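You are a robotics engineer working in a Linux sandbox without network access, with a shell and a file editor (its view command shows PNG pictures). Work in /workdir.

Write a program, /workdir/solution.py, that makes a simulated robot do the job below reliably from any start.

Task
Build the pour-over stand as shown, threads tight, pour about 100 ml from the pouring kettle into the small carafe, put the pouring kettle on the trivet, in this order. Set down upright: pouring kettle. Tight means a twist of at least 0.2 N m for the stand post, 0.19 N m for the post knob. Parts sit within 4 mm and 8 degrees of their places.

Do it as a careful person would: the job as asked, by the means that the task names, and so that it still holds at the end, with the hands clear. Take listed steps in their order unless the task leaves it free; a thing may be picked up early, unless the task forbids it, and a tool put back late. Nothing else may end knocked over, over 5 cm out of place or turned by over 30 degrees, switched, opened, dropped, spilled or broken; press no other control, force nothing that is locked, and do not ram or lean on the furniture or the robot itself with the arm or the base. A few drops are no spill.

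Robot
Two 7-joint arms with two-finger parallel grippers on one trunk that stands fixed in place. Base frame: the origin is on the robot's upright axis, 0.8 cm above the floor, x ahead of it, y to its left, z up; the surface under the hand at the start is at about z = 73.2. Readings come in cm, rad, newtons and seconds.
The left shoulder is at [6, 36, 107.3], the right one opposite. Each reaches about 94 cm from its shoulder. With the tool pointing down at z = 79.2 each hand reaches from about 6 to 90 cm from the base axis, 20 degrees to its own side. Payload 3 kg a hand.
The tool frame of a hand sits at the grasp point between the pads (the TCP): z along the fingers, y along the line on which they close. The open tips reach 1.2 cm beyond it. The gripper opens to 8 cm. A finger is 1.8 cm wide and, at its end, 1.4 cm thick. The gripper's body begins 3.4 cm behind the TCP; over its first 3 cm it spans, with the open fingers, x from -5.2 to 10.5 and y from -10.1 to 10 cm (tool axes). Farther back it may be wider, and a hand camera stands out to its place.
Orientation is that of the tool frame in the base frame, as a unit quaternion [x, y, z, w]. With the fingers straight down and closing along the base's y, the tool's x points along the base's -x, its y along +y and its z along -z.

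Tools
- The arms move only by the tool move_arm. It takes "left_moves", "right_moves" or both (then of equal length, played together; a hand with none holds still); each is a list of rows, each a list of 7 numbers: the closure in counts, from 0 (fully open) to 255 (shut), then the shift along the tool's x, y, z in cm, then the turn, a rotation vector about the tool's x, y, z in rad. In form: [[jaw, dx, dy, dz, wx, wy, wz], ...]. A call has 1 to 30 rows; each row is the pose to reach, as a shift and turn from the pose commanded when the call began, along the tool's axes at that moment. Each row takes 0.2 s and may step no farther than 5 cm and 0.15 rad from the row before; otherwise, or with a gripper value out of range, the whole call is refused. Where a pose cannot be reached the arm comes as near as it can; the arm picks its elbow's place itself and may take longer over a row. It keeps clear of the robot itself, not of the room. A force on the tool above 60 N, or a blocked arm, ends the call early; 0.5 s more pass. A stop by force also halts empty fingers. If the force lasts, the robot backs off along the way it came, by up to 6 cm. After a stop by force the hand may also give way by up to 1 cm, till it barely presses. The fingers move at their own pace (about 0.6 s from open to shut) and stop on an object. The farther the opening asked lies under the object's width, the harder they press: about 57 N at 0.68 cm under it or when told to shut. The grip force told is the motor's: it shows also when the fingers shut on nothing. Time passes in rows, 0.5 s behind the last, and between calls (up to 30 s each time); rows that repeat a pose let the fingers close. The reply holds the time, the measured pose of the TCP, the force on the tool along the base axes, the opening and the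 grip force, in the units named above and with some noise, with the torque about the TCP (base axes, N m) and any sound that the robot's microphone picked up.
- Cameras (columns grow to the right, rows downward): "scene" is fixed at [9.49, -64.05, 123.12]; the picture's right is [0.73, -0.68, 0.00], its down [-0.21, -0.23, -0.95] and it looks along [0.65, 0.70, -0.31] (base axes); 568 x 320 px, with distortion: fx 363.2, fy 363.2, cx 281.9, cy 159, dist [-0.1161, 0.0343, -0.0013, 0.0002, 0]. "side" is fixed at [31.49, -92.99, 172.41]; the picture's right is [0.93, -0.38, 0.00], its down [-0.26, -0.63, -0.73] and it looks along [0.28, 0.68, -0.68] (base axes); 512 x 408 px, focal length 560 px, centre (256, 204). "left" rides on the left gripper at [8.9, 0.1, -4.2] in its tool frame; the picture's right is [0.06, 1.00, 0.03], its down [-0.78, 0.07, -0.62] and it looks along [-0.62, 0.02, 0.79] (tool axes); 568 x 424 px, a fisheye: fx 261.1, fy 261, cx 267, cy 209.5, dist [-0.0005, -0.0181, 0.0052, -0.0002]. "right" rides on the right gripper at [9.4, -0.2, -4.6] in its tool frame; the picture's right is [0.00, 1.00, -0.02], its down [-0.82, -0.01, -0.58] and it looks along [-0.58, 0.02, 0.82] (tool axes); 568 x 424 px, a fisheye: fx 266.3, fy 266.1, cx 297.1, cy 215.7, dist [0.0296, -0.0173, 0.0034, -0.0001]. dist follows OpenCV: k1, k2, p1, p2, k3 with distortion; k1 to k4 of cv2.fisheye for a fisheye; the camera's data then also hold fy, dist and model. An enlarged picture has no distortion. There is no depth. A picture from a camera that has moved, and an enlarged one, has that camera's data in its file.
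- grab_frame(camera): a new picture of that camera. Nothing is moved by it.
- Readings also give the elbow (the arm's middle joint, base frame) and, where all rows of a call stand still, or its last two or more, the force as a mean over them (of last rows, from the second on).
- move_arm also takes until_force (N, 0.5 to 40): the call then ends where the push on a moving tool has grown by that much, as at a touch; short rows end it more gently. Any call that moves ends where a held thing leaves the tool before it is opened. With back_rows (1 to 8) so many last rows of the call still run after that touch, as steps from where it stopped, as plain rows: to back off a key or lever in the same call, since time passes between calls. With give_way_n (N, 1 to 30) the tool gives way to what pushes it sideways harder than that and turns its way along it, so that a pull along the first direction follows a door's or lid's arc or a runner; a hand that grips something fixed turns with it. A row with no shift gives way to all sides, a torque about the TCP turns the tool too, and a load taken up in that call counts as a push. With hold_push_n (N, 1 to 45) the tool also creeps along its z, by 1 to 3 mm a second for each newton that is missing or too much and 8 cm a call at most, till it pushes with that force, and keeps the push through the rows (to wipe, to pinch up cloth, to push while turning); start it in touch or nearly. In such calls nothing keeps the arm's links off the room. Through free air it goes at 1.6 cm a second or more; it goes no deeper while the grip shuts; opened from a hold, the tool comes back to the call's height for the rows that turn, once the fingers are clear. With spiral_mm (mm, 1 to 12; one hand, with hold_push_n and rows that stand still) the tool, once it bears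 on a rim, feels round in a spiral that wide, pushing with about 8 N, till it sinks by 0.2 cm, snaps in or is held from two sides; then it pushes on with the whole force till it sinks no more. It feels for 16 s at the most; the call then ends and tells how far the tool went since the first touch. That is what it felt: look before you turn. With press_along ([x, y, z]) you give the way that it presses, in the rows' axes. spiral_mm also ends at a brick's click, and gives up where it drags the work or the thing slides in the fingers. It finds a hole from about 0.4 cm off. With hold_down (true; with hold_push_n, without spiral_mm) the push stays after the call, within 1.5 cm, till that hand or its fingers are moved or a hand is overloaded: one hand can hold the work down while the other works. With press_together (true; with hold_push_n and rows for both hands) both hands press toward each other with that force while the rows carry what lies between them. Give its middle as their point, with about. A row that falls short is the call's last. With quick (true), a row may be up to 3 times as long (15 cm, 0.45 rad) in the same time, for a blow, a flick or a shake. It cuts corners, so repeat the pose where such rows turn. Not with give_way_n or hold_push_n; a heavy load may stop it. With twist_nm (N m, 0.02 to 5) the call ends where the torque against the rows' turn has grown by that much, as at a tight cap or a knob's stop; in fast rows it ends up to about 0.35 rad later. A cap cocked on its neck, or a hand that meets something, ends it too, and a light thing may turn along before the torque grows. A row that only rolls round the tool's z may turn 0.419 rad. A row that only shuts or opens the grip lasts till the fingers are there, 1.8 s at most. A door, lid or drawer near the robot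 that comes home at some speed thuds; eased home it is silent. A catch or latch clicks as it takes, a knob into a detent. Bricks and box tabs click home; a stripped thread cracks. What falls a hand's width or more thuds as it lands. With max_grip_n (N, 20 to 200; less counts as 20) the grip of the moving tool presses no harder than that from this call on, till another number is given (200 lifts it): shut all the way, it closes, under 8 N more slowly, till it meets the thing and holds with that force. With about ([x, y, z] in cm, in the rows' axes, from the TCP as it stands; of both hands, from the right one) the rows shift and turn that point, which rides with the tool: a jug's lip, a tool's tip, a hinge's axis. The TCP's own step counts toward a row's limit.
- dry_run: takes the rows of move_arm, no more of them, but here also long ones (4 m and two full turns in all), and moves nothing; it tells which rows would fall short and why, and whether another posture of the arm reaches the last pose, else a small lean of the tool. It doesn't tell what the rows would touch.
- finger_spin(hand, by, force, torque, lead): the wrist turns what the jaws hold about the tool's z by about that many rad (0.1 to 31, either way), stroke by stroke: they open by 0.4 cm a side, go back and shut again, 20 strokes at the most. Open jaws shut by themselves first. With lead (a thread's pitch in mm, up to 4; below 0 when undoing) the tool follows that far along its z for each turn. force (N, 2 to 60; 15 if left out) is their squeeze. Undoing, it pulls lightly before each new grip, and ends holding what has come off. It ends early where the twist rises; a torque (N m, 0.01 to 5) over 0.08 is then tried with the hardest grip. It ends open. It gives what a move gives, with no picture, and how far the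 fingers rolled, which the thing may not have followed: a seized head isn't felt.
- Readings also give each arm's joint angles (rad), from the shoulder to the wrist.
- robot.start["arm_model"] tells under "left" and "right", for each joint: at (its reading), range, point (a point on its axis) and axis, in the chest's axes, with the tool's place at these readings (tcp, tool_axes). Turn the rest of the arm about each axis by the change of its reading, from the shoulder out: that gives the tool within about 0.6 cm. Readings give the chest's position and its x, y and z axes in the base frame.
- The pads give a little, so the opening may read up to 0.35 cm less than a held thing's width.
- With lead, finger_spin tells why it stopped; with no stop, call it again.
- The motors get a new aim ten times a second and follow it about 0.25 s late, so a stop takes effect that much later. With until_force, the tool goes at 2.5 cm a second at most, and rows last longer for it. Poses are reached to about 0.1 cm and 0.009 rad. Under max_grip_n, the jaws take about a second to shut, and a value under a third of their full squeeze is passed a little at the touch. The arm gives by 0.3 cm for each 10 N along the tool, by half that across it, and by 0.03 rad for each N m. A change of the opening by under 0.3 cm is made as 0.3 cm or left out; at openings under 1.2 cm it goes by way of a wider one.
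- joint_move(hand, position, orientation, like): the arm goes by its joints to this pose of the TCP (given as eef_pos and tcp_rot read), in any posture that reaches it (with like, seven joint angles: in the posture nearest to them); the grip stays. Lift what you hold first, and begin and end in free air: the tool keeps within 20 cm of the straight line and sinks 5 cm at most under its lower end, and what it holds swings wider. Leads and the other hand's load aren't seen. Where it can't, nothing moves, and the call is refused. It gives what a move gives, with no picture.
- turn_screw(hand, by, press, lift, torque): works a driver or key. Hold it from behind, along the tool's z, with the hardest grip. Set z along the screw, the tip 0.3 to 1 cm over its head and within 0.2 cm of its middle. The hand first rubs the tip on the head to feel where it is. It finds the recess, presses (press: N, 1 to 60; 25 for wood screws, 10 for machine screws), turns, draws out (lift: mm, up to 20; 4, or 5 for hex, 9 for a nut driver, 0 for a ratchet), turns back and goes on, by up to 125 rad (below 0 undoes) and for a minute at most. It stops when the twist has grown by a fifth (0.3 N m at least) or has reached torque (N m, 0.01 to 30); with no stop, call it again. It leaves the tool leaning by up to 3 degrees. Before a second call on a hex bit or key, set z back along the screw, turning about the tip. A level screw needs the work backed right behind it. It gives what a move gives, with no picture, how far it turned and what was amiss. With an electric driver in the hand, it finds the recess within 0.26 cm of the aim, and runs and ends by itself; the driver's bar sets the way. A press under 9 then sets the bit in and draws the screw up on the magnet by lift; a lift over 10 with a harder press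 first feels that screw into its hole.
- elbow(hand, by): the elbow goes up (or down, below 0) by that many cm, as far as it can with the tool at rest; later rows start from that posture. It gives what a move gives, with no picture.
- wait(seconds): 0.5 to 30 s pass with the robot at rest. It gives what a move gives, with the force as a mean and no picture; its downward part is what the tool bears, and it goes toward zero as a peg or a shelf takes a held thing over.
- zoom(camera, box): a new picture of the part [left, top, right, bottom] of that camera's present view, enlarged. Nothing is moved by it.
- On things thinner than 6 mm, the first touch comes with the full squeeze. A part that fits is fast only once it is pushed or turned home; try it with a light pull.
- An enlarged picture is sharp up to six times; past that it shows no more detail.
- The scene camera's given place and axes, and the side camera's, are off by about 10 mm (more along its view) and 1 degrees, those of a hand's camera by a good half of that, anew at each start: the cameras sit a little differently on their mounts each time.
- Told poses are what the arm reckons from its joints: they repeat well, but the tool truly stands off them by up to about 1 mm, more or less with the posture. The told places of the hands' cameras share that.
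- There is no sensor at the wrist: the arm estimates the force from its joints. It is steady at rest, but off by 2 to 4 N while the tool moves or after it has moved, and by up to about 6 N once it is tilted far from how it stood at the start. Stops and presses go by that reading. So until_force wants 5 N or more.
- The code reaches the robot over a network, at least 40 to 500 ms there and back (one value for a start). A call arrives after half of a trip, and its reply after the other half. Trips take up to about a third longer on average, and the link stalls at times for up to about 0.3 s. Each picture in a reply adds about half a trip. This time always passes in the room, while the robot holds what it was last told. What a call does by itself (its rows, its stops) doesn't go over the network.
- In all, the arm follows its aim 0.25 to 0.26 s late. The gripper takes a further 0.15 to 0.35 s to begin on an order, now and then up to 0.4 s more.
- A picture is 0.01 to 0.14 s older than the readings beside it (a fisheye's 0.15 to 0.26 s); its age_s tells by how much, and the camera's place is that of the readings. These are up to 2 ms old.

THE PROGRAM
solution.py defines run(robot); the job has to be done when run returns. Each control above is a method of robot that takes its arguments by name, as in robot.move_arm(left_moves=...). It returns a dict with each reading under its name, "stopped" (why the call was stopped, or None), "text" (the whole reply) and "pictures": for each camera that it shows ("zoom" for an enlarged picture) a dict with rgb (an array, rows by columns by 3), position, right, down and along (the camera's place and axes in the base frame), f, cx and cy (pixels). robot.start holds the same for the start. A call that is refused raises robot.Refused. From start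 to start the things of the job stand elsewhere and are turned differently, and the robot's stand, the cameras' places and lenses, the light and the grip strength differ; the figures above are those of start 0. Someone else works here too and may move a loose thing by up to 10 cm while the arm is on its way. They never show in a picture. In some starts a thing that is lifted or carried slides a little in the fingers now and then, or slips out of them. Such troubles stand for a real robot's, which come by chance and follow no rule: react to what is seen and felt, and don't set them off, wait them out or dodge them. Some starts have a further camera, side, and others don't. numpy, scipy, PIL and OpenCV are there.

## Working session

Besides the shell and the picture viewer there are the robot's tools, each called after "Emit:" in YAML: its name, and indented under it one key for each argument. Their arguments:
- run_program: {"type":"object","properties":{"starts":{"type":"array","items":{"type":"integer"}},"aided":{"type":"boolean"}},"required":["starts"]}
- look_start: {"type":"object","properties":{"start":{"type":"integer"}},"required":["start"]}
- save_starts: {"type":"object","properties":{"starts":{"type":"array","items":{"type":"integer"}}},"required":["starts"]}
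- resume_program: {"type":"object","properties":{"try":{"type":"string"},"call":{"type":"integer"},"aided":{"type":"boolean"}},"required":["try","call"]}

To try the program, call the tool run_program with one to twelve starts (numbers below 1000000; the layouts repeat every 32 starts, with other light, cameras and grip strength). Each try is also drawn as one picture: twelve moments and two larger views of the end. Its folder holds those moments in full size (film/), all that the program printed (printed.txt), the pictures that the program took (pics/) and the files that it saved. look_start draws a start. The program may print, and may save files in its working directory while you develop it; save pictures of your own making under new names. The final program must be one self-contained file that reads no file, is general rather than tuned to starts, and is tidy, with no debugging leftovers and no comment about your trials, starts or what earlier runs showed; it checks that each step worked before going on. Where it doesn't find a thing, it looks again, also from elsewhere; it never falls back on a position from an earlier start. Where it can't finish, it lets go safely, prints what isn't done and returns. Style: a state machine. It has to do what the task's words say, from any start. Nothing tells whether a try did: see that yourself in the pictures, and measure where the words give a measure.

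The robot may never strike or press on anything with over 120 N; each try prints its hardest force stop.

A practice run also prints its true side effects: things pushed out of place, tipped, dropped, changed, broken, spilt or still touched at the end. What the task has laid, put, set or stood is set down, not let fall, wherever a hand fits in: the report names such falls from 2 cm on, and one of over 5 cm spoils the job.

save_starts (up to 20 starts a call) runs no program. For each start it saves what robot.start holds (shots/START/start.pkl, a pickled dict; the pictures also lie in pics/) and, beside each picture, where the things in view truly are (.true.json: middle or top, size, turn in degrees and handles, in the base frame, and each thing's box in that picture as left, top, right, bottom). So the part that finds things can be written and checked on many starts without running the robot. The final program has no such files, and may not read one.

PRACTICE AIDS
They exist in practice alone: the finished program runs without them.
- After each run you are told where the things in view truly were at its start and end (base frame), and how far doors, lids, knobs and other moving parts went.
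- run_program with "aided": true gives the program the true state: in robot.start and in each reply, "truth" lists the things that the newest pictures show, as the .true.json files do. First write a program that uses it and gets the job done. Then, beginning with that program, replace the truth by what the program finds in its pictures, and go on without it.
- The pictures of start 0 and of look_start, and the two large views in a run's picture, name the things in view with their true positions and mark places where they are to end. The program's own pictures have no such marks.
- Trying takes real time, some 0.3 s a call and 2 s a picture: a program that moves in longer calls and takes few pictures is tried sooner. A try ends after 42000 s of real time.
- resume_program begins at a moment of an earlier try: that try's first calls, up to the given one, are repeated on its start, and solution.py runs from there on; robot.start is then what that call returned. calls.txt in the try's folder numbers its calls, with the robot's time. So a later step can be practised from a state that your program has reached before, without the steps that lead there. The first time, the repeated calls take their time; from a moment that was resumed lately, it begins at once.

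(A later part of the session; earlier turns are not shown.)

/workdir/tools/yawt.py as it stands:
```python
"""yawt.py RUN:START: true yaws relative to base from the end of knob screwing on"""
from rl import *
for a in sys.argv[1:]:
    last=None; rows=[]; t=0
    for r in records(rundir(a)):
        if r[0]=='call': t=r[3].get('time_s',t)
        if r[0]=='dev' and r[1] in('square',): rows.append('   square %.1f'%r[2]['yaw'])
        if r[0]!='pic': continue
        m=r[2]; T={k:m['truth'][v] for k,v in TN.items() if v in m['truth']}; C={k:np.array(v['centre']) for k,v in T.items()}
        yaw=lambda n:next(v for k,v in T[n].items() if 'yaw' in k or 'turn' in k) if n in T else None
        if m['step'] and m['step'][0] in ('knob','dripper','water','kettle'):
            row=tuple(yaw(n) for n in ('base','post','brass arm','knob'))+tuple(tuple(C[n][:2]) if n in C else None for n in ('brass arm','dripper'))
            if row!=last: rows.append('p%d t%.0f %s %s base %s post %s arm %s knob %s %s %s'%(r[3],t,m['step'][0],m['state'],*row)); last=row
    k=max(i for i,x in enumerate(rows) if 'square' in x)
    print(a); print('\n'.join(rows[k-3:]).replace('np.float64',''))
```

```bash
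cd /workdir && grep -B7 -A7 "Trouble" runs/051_start38/log.txt | cut -c1-150; grep -B3 -A9 "Trouble" runs/051_start43/log.txt | cut -c1-150; grep "search.*post" runs/051_start43/log.txt;  grep -B4 -A4 "ring p" runs/051_start43/log.txt | cut -c1-150
```

```text
    seat p25 high=0.39
    ! move_arm  stopped in row 3 (right hand): it sank and bears again, or is held from two sides; the commanded pose is now the measured one {}
    spiral p25 high=-0.12 found=stopped in row 3 (right hand): it sank and bears again, or is held from two sides; the commanded pose is now the measu
RELEASE ['cork pad'] right  call 60 t 93.5 cpu 18 cost 1.0
CHECK ['cork pad'] right  call 62 t 98.1 cpu 18 cost 1.0
    measure p26 base by=[ 0.01 -0.03 -0.  ] like=1.41 err=[-0.1   0.08 -0.23]
    check p26 cork pad off=[ 0.03 -0.54 -0.  ] rot=[ 0.01  0.02 -0.  ] like=1.21 err=[-0.04 -0.11 -0.23]
Trouble in CHECK: the cork pad is not in its place
RECOVER ['cork pad'] right  call 63 t 98.1 cpu 18 cost 1.0
SEARCH ['cork pad'] right  call 64 t 99.3 cpu 18 cost 1.0
    search p28 cork pad merit=[1.45 1.45 0.22]
SEARCH ['cork pad'] right  call 72 t 108.7 cpu 19 cost 0.8
PLAN ['cork pad'] right  call 72 t 108.7 cpu 19 cost 0.8
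CHECK ['cork pad'] right  call 72 t 108.7 cpu 19 cost 0.8
    measure p29 base by=[ 0.01 -0.11 -0.  ] like=1.43 err=[-0.09 -0.03 -0.23]
--
    aim p46 miss=[-0.05  0.03]
SEAT ['post'] left via call 121 t 188.5 cpu 29 cost 0.9
    seat p46 high=0.12
RELEASE ['post'] left via call 122 t 193.3 cpu 29 cost 0.9
PLAN ['post'] left via call 124 t 197.9 cpu 29 cost 0.9
PICK ['post'] right via call 124 t 197.9 cpu 34 cost 8.4
    around p47 post like=0.75
Trouble in PICK: the post has been moved
RECOVER ['post'] right via call 132 t 215.3 cpu 34 cost 8.4
SEARCH ['post'] right via call 133 t 216.5 cpu 34 cost 8.4
    search p49 post merit=[1.42 1.42 1.42]
SEARCH ['post'] right via call 144 t 233.0 cpu 37 cost 0.8
PLAN ['post'] right via call 144 t 233.0 cpu 37 cost 0.8
PICK ['post'] right via call 144 t 233.0 cpu 41 cost 8.4
    measure p51 post by=[-0.06  0.15 -0.28] like=1.46 err=[-0.05  0.11 -0.19]
--
CHECK ['brass arm'] left  call 301 t 536.6 cpu 53 cost 0.9
    measure p93 base by=[0.03 0.22 0.  ] like=1.4 err=[ 0.01 -0.05 -0.23]
    check p93 brass arm off=[-0.01 -0.02 -0.  ] rot=[ 0.45  2.21 -0.21] like=1.43 err=[-0.04  0.08 -0.04]
PLAN ['knob'] left  call 302 t 536.6 cpu 53 cost 0.9
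PICK ['knob'] left  call 302 t 536.6 cpu 54 cost 7.8
    measure p95 knob by=[ 0.06 -0.02  0.  ] like=1.48 err=[ 0.08 -0.01 -0.18]
    measure p96 knob by=[ 0.01 -0.02  0.  ] like=1.46 err=[ 0.09 -0.03 -0.18]
Trouble in PICK: the fingers missed the knob
RECOVER ['knob'] left  call 313 t 553.4 cpu 55 cost 7.8
SEARCH ['knob'] left  call 315 t 558.4 cpu 55 cost 7.8
    search p98 knob merit=[1.44 0.79 0.  ]
SEARCH ['knob'] left  call 324 t 570.6 cpu 57 cost 0.8
PLAN ['knob'] left  call 324 t 570.6 cpu 57 cost 0.8
PICK ['knob'] left  call 324 t 570.6 cpu 57 cost 2.3
    measure p100 knob by=[-0.07 -0.02  0.  ] like=1.45 err=[-0.06 -0.06 -0.18]
    measure p40 base by=[ 0.03  0.33 -0.  ] like=1.26 err=[0.02 0.05 0.02]
    check p40 carafe off=[ 0.04 -0.25  0.01] rot=[-0.17 -0.    0.  ] like=1.62 err=[ 0.08  0.   -0.03]
PLAN ['post'] left  call 110 t 169.9 cpu 26 cost 0.8
Trouble in PLAN: no way was found to take the post
RECOVER ['post'] left  call 110 t 169.9 cpu 27 cost 0.8
SEARCH ['post'] left  call 111 t 172.2 cpu 27 cost 0.8
    search p42 post merit=[1.34 1.34 1.34]
SEARCH ['post'] left  call 119 t 181.5 cpu 30 cost 0.9
PLAN ['post'] left  call 119 t 181.5 cpu 30 cost 0.9
PICK ['post'] left via call 119 t 181.5 cpu 35 cost 13.4
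    measure p44 post by=[ 0.19  0.1  -0.19] like=1.4 err=[ 0.12  0.12 -0.13]
    measure p45 post by=[-0.02  0.01 -0.11] like=1.46 err=[ 0.1   0.12 -0.21]
LIFT ['post'] left via call 129 t 205.6 cpu 36 cost 13.4
    search p15 post merit=[1.24 1.24 1.24]
    search p42 post merit=[1.34 1.34 1.34]
SEAT ['dripper'] left  call 398 t 722.4 cpu 56 cost 0.9
    hold p120 dripper by=[ 0.    0.   -0.01] rot=[0.1  0.06 0.04] like=1.34 err=[ 0.15 -0.05 -0.1 ]
    seat p120 high=1.76
    spiral p120 high=-0.03
    ring p120 aside=-0.14
RELEASE ['dripper'] left  call 401 t 746.0 cpu 56 cost 0.9
CHECK ['dripper'] left  call 403 t 751.0 cpu 56 cost 0.9
    measure p121 base by=[-0.34 -0.35  0.  ] like=1.37 err=[-0.01 -0.2   0.02]
    check p121 dripper off=[ 0.36 -0.03  0.01] rot=[0.23 0.02 0.  ] like=1.36 err=[ 0.01 -0.01 -0.06]
```

```bash
cd /workdir/tools && python yawt.py 051:35 051:37 051:41 051:43 | cut -c1-80 | grep -v "dripper AIM\|LIFT"
```

```text
051:35
   square -2.0
   square -1.9
p116 t752 knob SCREW base -78.0 post -70.0 arm -80.0 knob -168.0 ((73.4), (15.5)
   square -1.4
p118 t769 knob CHECK base -78.0 post -70.0 arm -79.0 knob -167.0 ((73.5), (15.5)
p129 t824 dripper CHECK base -78.0 post -70.0 arm -79.0 knob -167.0 ((73.5), (15
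051:37
p116 t858 knob SCREW base -101.0 post -154.0 arm -105.0 knob -4.0 ((71.8), (6.1)
   square -3.9
p118 t863 knob SCREW base -101.0 post -151.0 arm -102.0 knob -3.0 ((72.2), (6.0)
   square -0.8
p120 t878 knob CHECK base -101.0 post -150.0 arm -100.0 knob -2.0 ((72.3), (6.0)
p121 t894 dripper PICK base None post -150.0 arm -100.0 knob -2.0 ((72.3), (6.0)
p129 t933 dripper CHECK base -101.0 post -150.0 arm -100.0 knob -2.0 ((72.3), (6
p130 t942 water PICK base None post -150.0 arm -100.0 knob -2.0 ((72.3), (6.0)) 
p134 t974 water POUR base -101.0 post -150.0 arm -100.0 knob -2.0 ((72.3), (6.0)
051:41
p100 t590 knob SCREW base -129.0 post -66.0 arm -131.0 knob -119.0 ((73.4), (-19
   square -1.3
p102 t592 knob SCREW base -129.0 post -65.0 arm -130.0 knob -118.0 ((73.5), (-19
   square -0.1
p104 t604 knob CHECK base -129.0 post -64.0 arm -129.0 knob -118.0 ((73.6), (-19
p113 t656 dripper CHECK base -129.0 post -65.0 arm -130.0 knob -119.0 ((73.5), (
051:43
p105 t665 knob SCREW base -74.0 post 111.0 arm -68.0 knob -112.0 ((71.3), (18.8)
p106 t668 knob SCREW base -75.0 post 105.0 arm -74.0 knob -118.0 ((70.8), (18.6)
p107 t670 knob SCREW base -75.0 post 105.0 arm -74.0 knob -119.0 ((70.8), (18.6)
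   square 0.7
p120 t727 dripper SEAT base -75.0 post 105.0 arm -74.0 knob -119.0 ((70.8), (18.
p121 t751 dripper CHECK base -78.0 post 104.0 arm -76.0 knob -120.0 ((70.6), (18
p126 t793 water POUR base -78.0 post 104.0 arm -76.0 knob -120.0 ((70.6), (18.2)
```

```bash
cd /workdir && wc -l src/*.py && ls tools tmp | head -100
```

```text
   109 src/a_geometry.py
   136 src/b_shapes.py
   109 src/c_things.py
   351 src/d_vision.py
   196 src/e_kinematics.py
   233 src/f_scene.py
   359 src/g_planner.py
   520 src/h_job.py
    69 src/x_explore.py
    25 src/x_head.py
    69 src/z_dev.py
  2176 total
tmp:
a.png
b.png
c.png
carafe_pics.pkl
e1.py
e2.py
e3.py
exp_k.py
p.py
p2.py
src_047
src_050
t.py
t1.py
t2.py
t3.py

tools:
ayaw.py
brief.py
build.py
calls.py
chk.py
cnt.py
ed.py
errstat.py
fingcal.py
fingmodel.py
fingmodel2.py
fingmodel3.py
holds.py
kgrasp.py
lev1.py
lev2.py
lev3.py
lev4.py
lev5.py
mont.py
neg.py
off1.py
off2.py
plan1.py
pourgap.py
prof.py
prof2.py
rect.py
rel.py
relt.py
rl.py
scr.py
showlog.py
siftba.py
sim.py
simk.py
slides.py
sol.py
stats.py
studfit.py
surv.py
tags.py
top.py
vis1.py
vis2.py
vlib.py
why.py
yawt.py
```

```bash
cd /workdir && cat src/h_job.py
```

```text
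from g_planner import *


# ---------------------------------------------------------------- the job

WANTED_ML, ML_PER_RAD, FIRST_TILT = 100.0, 660.0, 0.1
ROUGH_TABLE = 73.8
AROUND = np.r_[np.eye(3), -np.eye(3)]
TIGHT_NM, SNUG_NM, SCREW_PUSH = 0.25, 0.38, 16.0
MOST_TROUBLES, MOST_ERRANDS = 7, 16
STEPS = {"cork pad": "lay the cork pad in the base", "carafe": "stand the carafe on the pad",
         "post": "screw the post onto the base", "brass arm": "put the brass arm on the post",
         "knob": "screw the knob onto the post", "dripper": "set the dripper in the ring",
         "water": "pour 100 ml into the carafe", "kettle": "put the kettle on the trivet"}


State = Enum("State", "CALIBRATE SURVEY SEARCH PLAN PICK LIFT CARRY AIM SEAT SCREW POUR RELEASE CHECK RECOVER LET_GO PARK END")


class Job:
    """The state machine. Each state has a method of its name, which does its work and gives the next state."""

    def __init__(self, robot):
        self.robot, self.scene = robot, Scene()
        self.hands = [Hand(robot, "left"), Hand(robot, "right")]
        self.planner = Planner(self.scene, self.hands)
        self.state, self.todo, self.lost = State.CALIBRATE, list(STEPS), []
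        self.troubles = self.errands = self.misses = 0
        self.name, self.hand, self.width = self.todo[0], self.hands[0], 8.0
        self.grasp = self.posture = self.stops = self.goal = self.origin = None
        self.finger_pictures, self.empty, self.tilt, self.poured = [], None, FIRST_TILT, 0.0

    def run(self):
        while self.state is not State.END:
            self.state = self.advance()
        for step in self.todo:
            print("Not done:", STEPS[step])

    def advance(self):
        try:
            return getattr(self, self.state.name.lower())()
        except (Trouble, self.robot.Refused) as trouble:
            print(f"Trouble in {self.state.name}: {trouble}")
            self.troubles += 1
            self.lost += [name for name in getattr(trouble, "lost", ()) if name not in self.lost]
            if self.state in (State.LET_GO, State.PARK):
                return State(self.state.value + 1)
            return State.RECOVER if self.troubles <= MOST_TROUBLES else State.LET_GO

    @property
    def part(self):
        return PARTS[self.name]

    @property
    def opening(self):
        return min(self.width + self.part.play, 8)

    @property
    def helper(self):
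        return self.planner.other(self.hand)

    # ------------------------------------------------------------ states

    def calibrate(self):
        """Finds how the cameras sit on the hands, and the base, the table and the leaflet from above."""
        self.finger_pictures, pictures = [], []
        for hand in self.hands:
            if self.troubles:
                hand.glide([pose(6 * heading(2.4 * self.troubles)) @ hand.tool], 0.5)
            own = []
            for opening, sides in ((2, [0]), (8, [-5.3, 5.3])):
                hand.grip(opening)
                hand.stay(2)
                own += [hand.look(apply(hand.tool, [(1, y - 3.5, -3.6), (1, y + 3.5, -3.6), (1, y, 2.2)])) for y in sides]
            rough_mount(own)
            calibrate(own)
            self.finger_pictures += own
            pictures.append(hand.look())
        middle = np.r_[np.mean([place(hand.tool)[:2] for hand in self.hands], 0) + [10, 0], ROUGH_TABLE]
        self.scene.find_room(pictures, middle)
        self.troubles = 0
        return State.SURVEY

    def survey(self):
        """Looks at both sides of the base from two places each, and finds every thing of the job."""
        scene, pictures = self.scene, []
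        for hand in self.hands:
            left = scene.poses["room"][:3, 1]
            target, eyes = place(scene.poses["base"]) + left * 14 * hand.outward, []
            self.make_way(hand)
            for _ in range(2):
                self.travel(hand, *self.planner.viewpoint(hand, target, [48], [58, 72], eyes, scene.poses))
                pictures += [hand.look(apply(pose(target) @ all_round(8), [30, 0, 3])), hand.look(self.outline("base"))]
                eyes.append(pictures[-1].eye)
        for _ in range(2):
            base = max(scene.poses["base"] @ all_round(2), key=lambda at: scene.likeness("base", at, pictures[1::2], ()) or 0)
            scene.poses["base"] = calibrate(self.finger_pictures, scene.shapes["base"], base, pictures[1::2])
        scene.refit_room(pictures[::2])
        self.lost = scene.search(LOOSE, pictures[::2], place(scene.poses["base"]), 44)
        scene.note_clutter(pictures[::2])
        return State.SEARCH

    def search(self):
        """Looks for the first of the lost things from more and more places, and for others that it may have pushed away."""
        scene, pictures = self.scene, []
        if not self.lost:
            return State.PLAN
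        name, free = self.lost[0], [hand for hand in self.hands if not hand.held]
        for look in range(6):
            target = place(scene.poses["base"]) + scene.poses["room"][:3, 1] * (-18 if name in LOOSE[:2] else 18)
            if name in scene.poses and look < 4:
                target = apply(scene.poses[name], scene.shapes[name].middle)
            hand = min(free, key=lambda hand: norm(hand.chain.points[0] - target))
            self.make_way(hand)
            hand.grip(8)
            eyes = [picture.eye for picture in pictures]
            self.travel(hand, *self.planner.viewpoint(hand, target, [40, 52], [45, 60, 75], eyes, scene.poses))
            pictures.append(hand.look(target + AROUND * norm(place(hand.tool) - target) * (0.55 + 0.03 * look)))
            if look:
                doubted = self.lost + (scene.moved(pictures[-3:]) if look > 1 else [])
                names = [each for each in ["base", *LOOSE] if each in doubted]
                missing = scene.search(names, pictures[-3:], target, 20 + 5 * look, 1.19 - 0.04 * look)
                self.lost = [each for each in self.lost if each in missing]
            if name not in self.lost:
                return State.SEARCH
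        raise Trouble(f"the {name} was not found")

    def plan(self):
        if not self.todo:
            return State.PARK
        if self.hand.held:
            self.measure_hold()
            return State.CARRY
        self.name = "kettle" if self.todo[0] == "water" else self.todo[0]
        if self.name in self.scene.built or (not self.part.thread and self.todo[0] != "water" and self.scene.is_seated(self.name)):
            return State.CHECK
        self.errands += 1
        if self.errands > MOST_ERRANDS:
            raise Trouble(f"moving things about does not bring the {self.name} to its place")
        errand = self.planner.next_errand(self.name, self.todo[0] == "water")
        self.name, self.hand, self.grasp, self.width, self.posture, self.stops = errand[1:]
        return State.PICK

    def pick(self):
        hand, name, part, scene = self.hand, self.name, self.part, self.scene
        self.make_way(hand)
        hand.grip(self.opening)
        self.travel(hand, scene.poses[name] @ self.grasp @ shift(z=-BACK_OFF), self.posture)
        self.check_surroundings(hand)
        hand.way_out = hand.tool
        for distances in ([BACK_OFF - 1.5, 3.5], [0.0]):
            self.measure(hand, name)
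            tool = scene.poses[name] @ self.grasp
            way = tool @ shift(z=np.negative(distances))
            if hand.follow(way, 0.12, until_force=8) and apart(hand.tool, way[-1])[0] > 0.3:
                raise Trouble(f"the hand met something on its way to the {name}", name)
        if part.thread and scene.is_seated(name):
            return State.SCREW
        hand.grip(0, part.grip)
        if self.dropped():
            raise Trouble(f"the fingers missed the {name}", name)
        astray, self.origin = place(inverse(hand.tool) @ tool), scene.poses.pop(name)
        hand.held, hand.hold = name, shift(y=-astray[1]) @ inverse(hand.tool) @ self.origin
        return State.LIFT

    def lift(self):
        """Raises the thing a little, and sets it back for another grasp if it sags in the fingers."""
        hand, name, low = self.hand, self.name, self.hand.tool
        hand.way_out = shift(z=2 if name == "kettle" else LIFT) @ low
        self.withdraw(hand)
        if self.measure_hold() > 0.07 and (name == "kettle" or self.troubles < 3):
            hand.follow([low], 0.1, until_force=14)
            self.scene.poses[name], hand.held, hand.way_out = self.origin, None, low @ shift(z=-BACK_OFF)
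            self.planner.shunned.append((hand, self.posture))
            raise Trouble(f"the {name} sags in the fingers", name)
        return State.CARRY

    def carry(self):
        hand, name, pour = self.hand, self.name, self.todo[0] == "water" and self.stops is None
        self.make_way(hand)
        goals = self.planner.goals(name, pour) if self.stops is None else self.stops
        grasp = inverse(hand.hold)
        if name == "kettle":
            cost, _, goal, way = self.planner.level_ways(hand, hand.q[None], (hand.tool @ hand.hold)[None], grasp[None], goals, pour)
            if not np.isfinite(cost):
                raise Trouble("no way was found to carry the kettle")
            hand.glide(way, 0.4)
            self.goal = goals[goal]
        else:
            cost, postures = self.planner.handle(hand, name, goals, grasp[None], self.stops is None, leeway=0.45)
            self.goal, posture = self.planner.cheapest(cost[0], postures[0], goals, f"set the {name} down")
            self.travel(hand, shift(z=rise_over(name) if self.stops is None else LIFT) @ self.goal @ grasp, posture)
        return State.POUR if pour else State.AIM

    def aim(self):
        """Brings the held thing to just over its place, by sight."""
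        hand, name, part, scene = self.hand, self.name, self.part, self.scene
        if self.measure_hold() > 0.12:
            raise Trouble(f"the {name} has turned in the fingers")
        self.check_surroundings(hand)
        if self.stops is None:
            parents = dict.fromkeys(["base"] * (name != "kettle") + [part.parent])
            on_parent = inverse(scene.poses[part.parent]) @ self.goal
            self.measure(hand, *parents)
            self.goal = scene.poses[part.parent] @ on_parent
        if name == "post":
            self.goal = pose(heading(2.4 * self.misses) * 0.11 * np.sqrt(self.misses)) @ self.goal
        hand.way_out = hand.tool
        for height in (1.3, 1.1, 0.9):
            hand.glide([shift(z=part.entry + height) @ self.goal @ inverse(hand.hold)], 0.1)
            if self.measure_hold() > 0.12:
                raise Trouble(f"the {name} has turned in the fingers")
            dev("aim", miss=self.off_goal()[:2])  # DEV
            if norm(self.off_goal()[:2]) < (0.06 if self.stops is None and name != "kettle" else 0.25):
                break
        return State.SEAT

    def seat(self):
        """Lowers the held thing till it bears, and feels for the hole if it stays high."""
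        hand, name, part = self.hand, self.name, self.part
        into_hole, halfway = self.stops is None and name != "kettle", min(0.45 * part.entry, 0.5)
        for _ in range(1 if into_hole else 2):
            if self.off_goal()[2] > 0.35:
                hand.follow([shift(z=-0.7 - self.off_goal()[2]) @ hand.tool], 0.035, until_force=6)
        if self.dropped() or abs(self.off_goal()[2]) > halfway:
            self.measure_hold()
        high = self.off_goal()[2]
        dev("seat", high=high)  # DEV
        if into_hole and (high > halfway or name == "knob"):
            felt = hand.press_down(8, 3, spiral_mm=4)
            high = self.off_goal()[2] - 0.15 * ("sank" in (felt or ""))
            dev("spiral", high=high, found=felt)  # DEV
        if self.dropped() or not -0.6 < high < (halfway + (0.1 if part.thread else 0.15 + 0.1 * self.misses) if into_hole else 0.6):
            self.misses += into_hole
            if into_hole and part.thread:
                hand.follow([hand.tool @ turn(z=-0.5)], 0.5)  # frees a thread that may have caught
            raise Trouble(f"the {name} did not come to rest in its place")
        if into_hole and name == "dripper":
            self.centre_ring()
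        self.scene.poses[name] = self.goal
        return State.SCREW if into_hole and part.thread else State.RELEASE

    def screw(self):
        """Screws the post or the knob tight. For the knob, the other hand bars the brass arm from turning along."""
        hand, helper, name, scene = self.hand, self.helper, self.name, self.scene
        spot = place(self.pose_of(name)) + UP * self.part.grasps[0, 2, 3]
        on_axis = frame(spot, -UP, hand.tool[:3, 0])
        hand.held, hand.way_out, self.lost = None, on_axis @ shift(z=-BACK_OFF), ["base", name]
        far, angle = apart(hand.tool, on_axis)
        dev("axis", far=far, angle=angle)  # DEV
        if far > 0.2 or angle > 0.035:
            hand.grip(self.opening)
            for height in (1.0, 0.0):
                hand.glide([shift(z=height) @ on_axis], 0.1)
        self.measure(hand, "base")
        if name == "knob":
            tool, posture = self.planner.backstop(helper)
            helper.grip(0, 20)
            self.travel(helper, tool @ shift(z=-BACK_OFF), posture)
            helper.way_out, on_base = helper.tool, inverse(scene.poses["base"]) @ tool
        to_go, vain, tight = 2 * np.pi * self.part.thread / THREAD_LEAD, 0, False
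        while not tight:
            if vain > 8:
                raise Trouble(f"the {name} does not get tight")
            if name == "knob" and apart(helper.tool, scene.poses["base"] @ on_base)[0] > 0.12:
                helper.glide([scene.poses["base"] @ on_base], 0.12)
            hand.grip(0)
            if self.dropped():
                raise Trouble(f"the fingers missed the {name}")
            torque, push = np.interp(vain, [2, 6], [SNUG_NM, TIGHT_NM]), np.interp(vain, [2, 6], [16, 8])
            wound, top = hand.wound(), hand.tool[2, 3]
            tight = self.stroke(torque, push, to_go < 1.5 * STROKE)
            turned = max(hand.wound() - wound, 0)
            dev("stroke", turned=turned, dz=top - hand.tool[2, 3], off=place(hand.tool) - spot, force=hand.reading("force"), gap=hand.gap)  # DEV
            to_go, vain = to_go - turned, vain + 1 if turned < 1.2 or to_go < -2 * STROKE else 0
            spot[2] -= np.clip(top - hand.tool[2, 3], 0, turned * THREAD_LEAD / (2 * np.pi))
            if norm((axis := place(scene.seat(name))[:2]) - spot[:2]) > 0.35:
                spot[:2] = axis
            if tight and name == "knob":
                self.square_arm()
            hand.grip(self.width + 2)
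            hand.roll(0 if tight else -hand.wound(), 0.4, 0.08 * push)  # the push has left the arm's aim below the hand
            hand.glide([frame(spot, -UP, hand.tool[:3, 0])], 0.2)
        dev("screw", to_go=to_go, vain=vain)  # DEV
        self.lost = []
        return State.RELEASE

    def release(self):
        hand = self.hand
        hand.grip(self.opening)
        hand.held, hand.way_out = None, hand.tool @ shift(z=-BACK_OFF)
        if self.stops is None:
            self.scene.add_to_stand(self.name)
        self.withdraw(self.helper)
        self.withdraw(hand)
        return State.CHECK if self.stops is None else State.PLAN

    def check(self):
        """Sees that the thing sits in its place."""
        scene, name, hand = self.scene, self.name, self.hand
        if self.troubles:
            middle = apply(scene.poses[name], scene.shapes[name].middle)
            self.travel(hand, *self.planner.viewpoint(hand, middle, [28, 36], [45, 60], (), scene.built + [name]))
        picture, covers = hand.look(self.outline(name, self.part.parent)), self.covers(name)
        self.measure(hand, "trivet" if name == "kettle" else "base", picture=picture)
        freedom = (0.1, 0.1, 0.03, 0.05, 0.05, 0.2) if name == "brass arm" else (1, 1, 0.05, 0.01, 0.01, 0.2 * (name == "kettle"))
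        at = scene.poses[name] = fit(scene.shapes[name], scene.poses[name], [picture], freedom, covers, scene.poses[name])
        likeness = scene.likeness(name, at, [picture], covers) or 0
        dev("check", name=name, at=at, off=place(at) - place(scene.seat(name)), rot=np.degrees(rotvec(inverse(scene.seat(name)) @ at)), like=likeness)  # DEV
        if name == "knob": dev("armyaw", rot=np.degrees(rotvec(inverse(scene.seat("brass arm")) @ fit(scene.shapes["brass arm"], scene.seat("brass arm"), [picture], (0.3, 0.3, 0.05, 0.01, 0.01, 0.2), self.covers("brass arm")))))  # DEV
        if not self.part.thread and (likeness < 0.8 or not scene.is_seated(name)):
            scene.built = [other for other in scene.built if other != name]
            raise Trouble(f"the {name} is not in its place", name)
        scene.add_to_stand(name)
        return self.step_done()

    def pour(self):
        """Tips the kettle bit by bit over the dripper while the other hand's camera watches the level in the carafe."""
        hand, helper, scene = self.hand, self.helper, self.scene
        helper.grip(8)
        self.travel(helper, *self.planner.level_view(helper, yaw_of(self.goal)))
        base = scene.poses["base"]
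        self.measure(helper, "base")
        view, carafe = self.outline("cork pad", "carafe"), scene.poses["carafe"]
        if apart(base, scene.poses["base"])[0] < 1:
            scene.move("base", base)  # so low a view tells the distance too poorly to aim the spout by
        self.empty = self.empty or (helper.look(view), carafe)
        hand.way_out, step, looks = hand.tool, 0.0, 0
        while looks or self.poured < WANTED_ML - 4:
            if not looks:
                self.tilt, expected = self.tilt + step, self.poured + step * ML_PER_RAD
            if self.tilt > MOST_TILT + 0.1:
                raise Trouble("the kettle gives too little water")
            self.measure_hold(0.3)
            self.tip(self.tilt, 0.01 * bool(looks))
            hand.stay(10)
            wet, volumes, merit = water_levels((helper.look(view), carafe), self.empty)
            merit *= (volumes > 12) * (0.4 + 0.6 * ramp(abs(volumes - expected), 60, 25))
            self.poured = volumes[merit.argmax()] if merit.max() > 0.2 else expected * wet
            dev("pour", tilt=np.degrees(self.tilt), poured=self.poured, ml=volumes[merit.argmax()], wet=wet, merit=merit.max())  # DEV
            looks = (looks + 1) % 4 if 0 < self.poured < WANTED_ML + 18 else 0  # the water runs on for a while after each step
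            step = np.clip(0.85 * (WANTED_ML + 1 - self.poured) / ML_PER_RAD, 0.007, 0.04)
        self.tip(0.0)
        hand.way_out = None
        return self.step_done()

    def recover(self):
        """Gets both hands into free air, and notes a thing that has left the fingers."""
        hand, scene = self.hand, self.scene
        if not scene.poses:
            return State.CALIBRATE
        if hand.held and self.dropped():
            middle = apply(hand.tool @ hand.hold, scene.shapes[hand.held].middle)
            scene.poses[hand.held] = pose(np.r_[middle[:2], scene.table])
            self.lost, hand.held = list(dict.fromkeys([hand.held, *self.lost])), None
        if not hand.held:
            hand.grip(self.opening)
        elif self.troubles % 3 == 0:
            self.stops = self.resting_places()
        if self.posture is not None and self.troubles > bool(self.lost) + 2 * bool(hand.held):
            self.planner.shunned.append((hand, self.posture))
        for each in (self.helper, hand):
            self.withdraw(each)
        return State.SEARCH if len(scene.poses) > 3 else State.SURVEY

    def let_go(self):
        """Gives up: puts a held thing down on a free place of the table, or else on what is under it."""
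        hand, scene = self.hand, self.scene
        self.recover()
        if hand.held:
            self.stops = self.resting_places()
            with suppress(Trouble, self.robot.Refused):
                self.carry()
            hand.follow([shift(z=scene.table - 0.7 - (hand.tool @ hand.hold)[2, 3]) @ hand.tool], 0.08, until_force=6)
            scene.poses[hand.held] = hand.tool @ hand.hold
            self.release()
        return State.PARK

    def park(self):
        for hand in (self.hand, self.helper) if self.scene.poses else ():
            self.make_way(hand)
        return State.END

    # ------------------------------------------------------------ what the states share

    def step_done(self):
        self.todo.pop(0)
        self.troubles = self.errands = self.misses = 0
        self.planner.shunned, self.stops = [], None
        return State.PLAN

    def resting_places(self):
        """Where the held thing may be put down: on the bare table, or where it lay."""
        places = self.scene.free_places(self.hand.held).reshape(-1, 4, 4)
        lay_loose = self.origin[2, 3] < self.scene.table + 0.5 or abs(self.origin[2, 2]) < 0.5
        return np.concatenate([places, [self.origin]]) if lay_loose or not len(places) else places

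    def travel(self, hand, tool, posture):
        """Takes the hand through free air to the pose, in about this posture."""
        route = self.planner.route(hand, hand.chain.track(posture[None], tool[None], 6)[0][0])
        for start, goal in zip(route, route[1:]):
            hand.swing(start, goal)
        hand.stay(1)

    def withdraw(self, hand):
        if hand.way_out is not None:
            way_out, hand.way_out = hand.way_out, None
            hand.glide([way_out], 0.2)

    def make_way(self, hand):
        """Parks the other arm at its side, unless it holds something."""
        other = self.planner.other(hand)
        posture = np.array([0.55 * other.outward * other.chain.axes[0, 2], -0.5, 0, 1.8, 0, 1.7, np.clip(other.q[6], -2, 0.5)])
        if not other.held and abs(other.q - posture).max() > 0.25:
            self.travel(other, other.chain.forward(posture[None])[0][0], posture)

    def stroke(self, torque, push, near_end):
        """Turns what the fingers hold clockwise, with a push that keeps the base from turning along. It is tight if it
        withstands the torque four times running, or if it drags the pressed base round, which takes more than a tight twist."""
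        hand, scene = self.hand, self.scene
        yaw = yaw_of(scene.poses["base"])
        for angle, step, twist in [(np.clip(STROKE - hand.wound(), 0.1, STROKE), 0.16, min(torque, 0.32)),
                                   (0.2, 0.03, torque), (0.13, 0.02, torque), (0.13, 0.02, torque)]:
            withstood = "torque" in (hand.roll(angle, step, hold_push_n=push, twist_nm=twist) or "")
            self.measure(hand, "base")
            dragged = wrap(yaw - yaw_of(scene.poses["base"])) > (0.06 if withstood and near_end else 0.14)
            dev("twist", withstood=withstood, drag=np.degrees(wrap(yaw - yaw_of(scene.poses["base"]))))  # DEV
            if dragged or not withstood:
                return dragged
        return True

    def square_arm(self):
        """While the tight knob is held, the other hand nudges the brass arm's ring to right over the carafe."""
        scene, covers, seat = self.scene, self.covers("brass arm"), self.scene.seat("brass arm")
        for _ in range(3):
            pictures = [hand.look(self.outline("brass arm")) for hand in self.hands]
            poses = [fit(scene.shapes["brass arm"], at, pictures, (0.15, 0.15, 0.1, 0.005, 0.01, 0.1), covers, at, (0.4, 0.2, 0.1))
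                     for at in seat @ turn(z=np.arange(-0.12, 0.05, 0.04))]
            merit = [scene.likeness("brass arm", at, pictures, covers) or 0 for at in poses]
            yaw = yaw_of(inverse(seat) @ poses[np.argmax(merit)])
            dev("square", yaw=np.degrees(yaw), like=max(merit))  # DEV
            if yaw > -0.015 or max(merit) < 0.7:
                return
            self.helper.follow([seat @ turn(z=min(-yaw, 0.06)) @ inverse(seat) @ self.helper.tool], 0.05, until_force=12)

    def centre_ring(self):
        """Draws the ring back over the carafe by the dripper in it, if setting that in has pushed the brass arm the loosening way."""
        base = self.scene.poses["base"]
        aside = (inverse(base) @ self.pose_of("dripper"))[1, 3]
        dev("ring", aside=aside)  # DEV
        if aside > 0.25:
            self.hand.follow([pose(-aside * base[:3, 1]) @ self.hand.tool], 0.035, until_force=8)

    def tip(self, tilt, leeway=0.0):
        """Turns the kettle about the tip of its spout to this tilt, unless it is within the leeway of it."""
        hand = self.hand
        now = -np.arcsin((hand.tool @ hand.hold)[2, 0])
        if abs(tilt - now) > leeway:
            tilts = np.linspace(now, tilt, int(abs(tilt - now) / 0.1) + 2)[1:]
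            hand.glide([self.planner.pouring(yaw_of(self.goal), each) @ inverse(hand.hold) for each in tilts], 0.2)

    def pose_of(self, name):
        return self.hand.tool @ self.hand.hold if name == self.hand.held else self.scene.poses[name]

    def outline(self, *names):
        """Points round these things, for a picture to take in."""
        points = np.concatenate([apply(self.pose_of(name), self.scene.shapes[name].hull) for name in names])
        return (points + 1.2 * AROUND[:, None]).reshape(-1, 3)

    def covers(self, name):
        """What may hide a thing."""
        held = self.hand.held
        return self.scene.solids(name) + ([(self.scene.shapes[held], self.pose_of(held))] if held not in (None, name) else [])

    def measure(self, hand, *names, picture=None):
        """Sets the poses of resting things by a picture from close by."""
        scene, picture = self.scene, picture or hand.look(self.outline(*names))
        for name in names:
            covers = self.covers(name)
            poses = [scene.refit(name, scene.poses[name], [picture], covers, wide + (0.8, 0.4, 0.2, 0.12)) for wide in ((), (2, 1.2))]
            near, far = (scene.likeness(name, at, [picture], covers) for at in poses)
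            if near is not None:
                at, likeness = (poses[1], far) if far and far > max(near + 0.08, 1) else (poses[0], near)
                dev("measure", name=name, at=at, by=place(at) - place(scene.poses[name]), like=likeness, wide=likeness != near or None)  # DEV
                if likeness < (0.9 if name in ("base", "post", "brass arm") else 0.7) - 0.04 * self.troubles:
                    raise Trouble(f"the {name} is not where it was", "base" if name in scene.built else name)
                scene.move(name, at)

    def check_surroundings(self, hand):
        """Makes sure that the loose things in view still stand where they were seen."""
        load = [(self.scene.shapes[hand.held], self.pose_of(hand.held))] if hand.held else []
        if moved := self.scene.moved([hand.look()], load):
            raise Trouble(f"the {moved[0]} has been moved", *moved)

    def dropped(self):
        return abs(self.hand.gap - self.width) > 0.35

    def off_goal(self):
        return place(self.hand.tool @ self.hand.hold) - place(self.goal)

    def measure_hold(self, leeway=0.0):
        """Sees how the thing sits in the fingers, and notes a change beyond the leeway. Gives the angle by which it has turned."""
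        hand, name, scene = self.hand, self.name, self.scene
        if self.dropped():
            raise Trouble(f"the {name} has left the fingers")
        likeness, hold = seen = scene.refit_held(name, hand.hold, hand.look(self.outline(name)))
        if likeness < 1.0:
            likeness, hold = max(seen, scene.refit_held(name, hand.hold, hand.look(), True), key=lambda seen: seen[0])
        change = hold @ inverse(hand.hold)  # DEV
        dev("hold", name=name, at=hand.tool @ hold, by=place(change), rot=np.degrees(rotvec(change)), like=likeness)  # DEV
        if likeness < 0.7 - 0.1 * self.troubles:
            raise Trouble(f"the {name} is not seen in the fingers")
        angle, hull = apart(hand.hold, hold)[1], scene.shapes[name].hull
        if norm(apply(hold, hull) - apply(hand.hold, hull)).max() > leeway:
            hand.hold = hold
        return angle


def run(robot):
    Job(robot).run()
```

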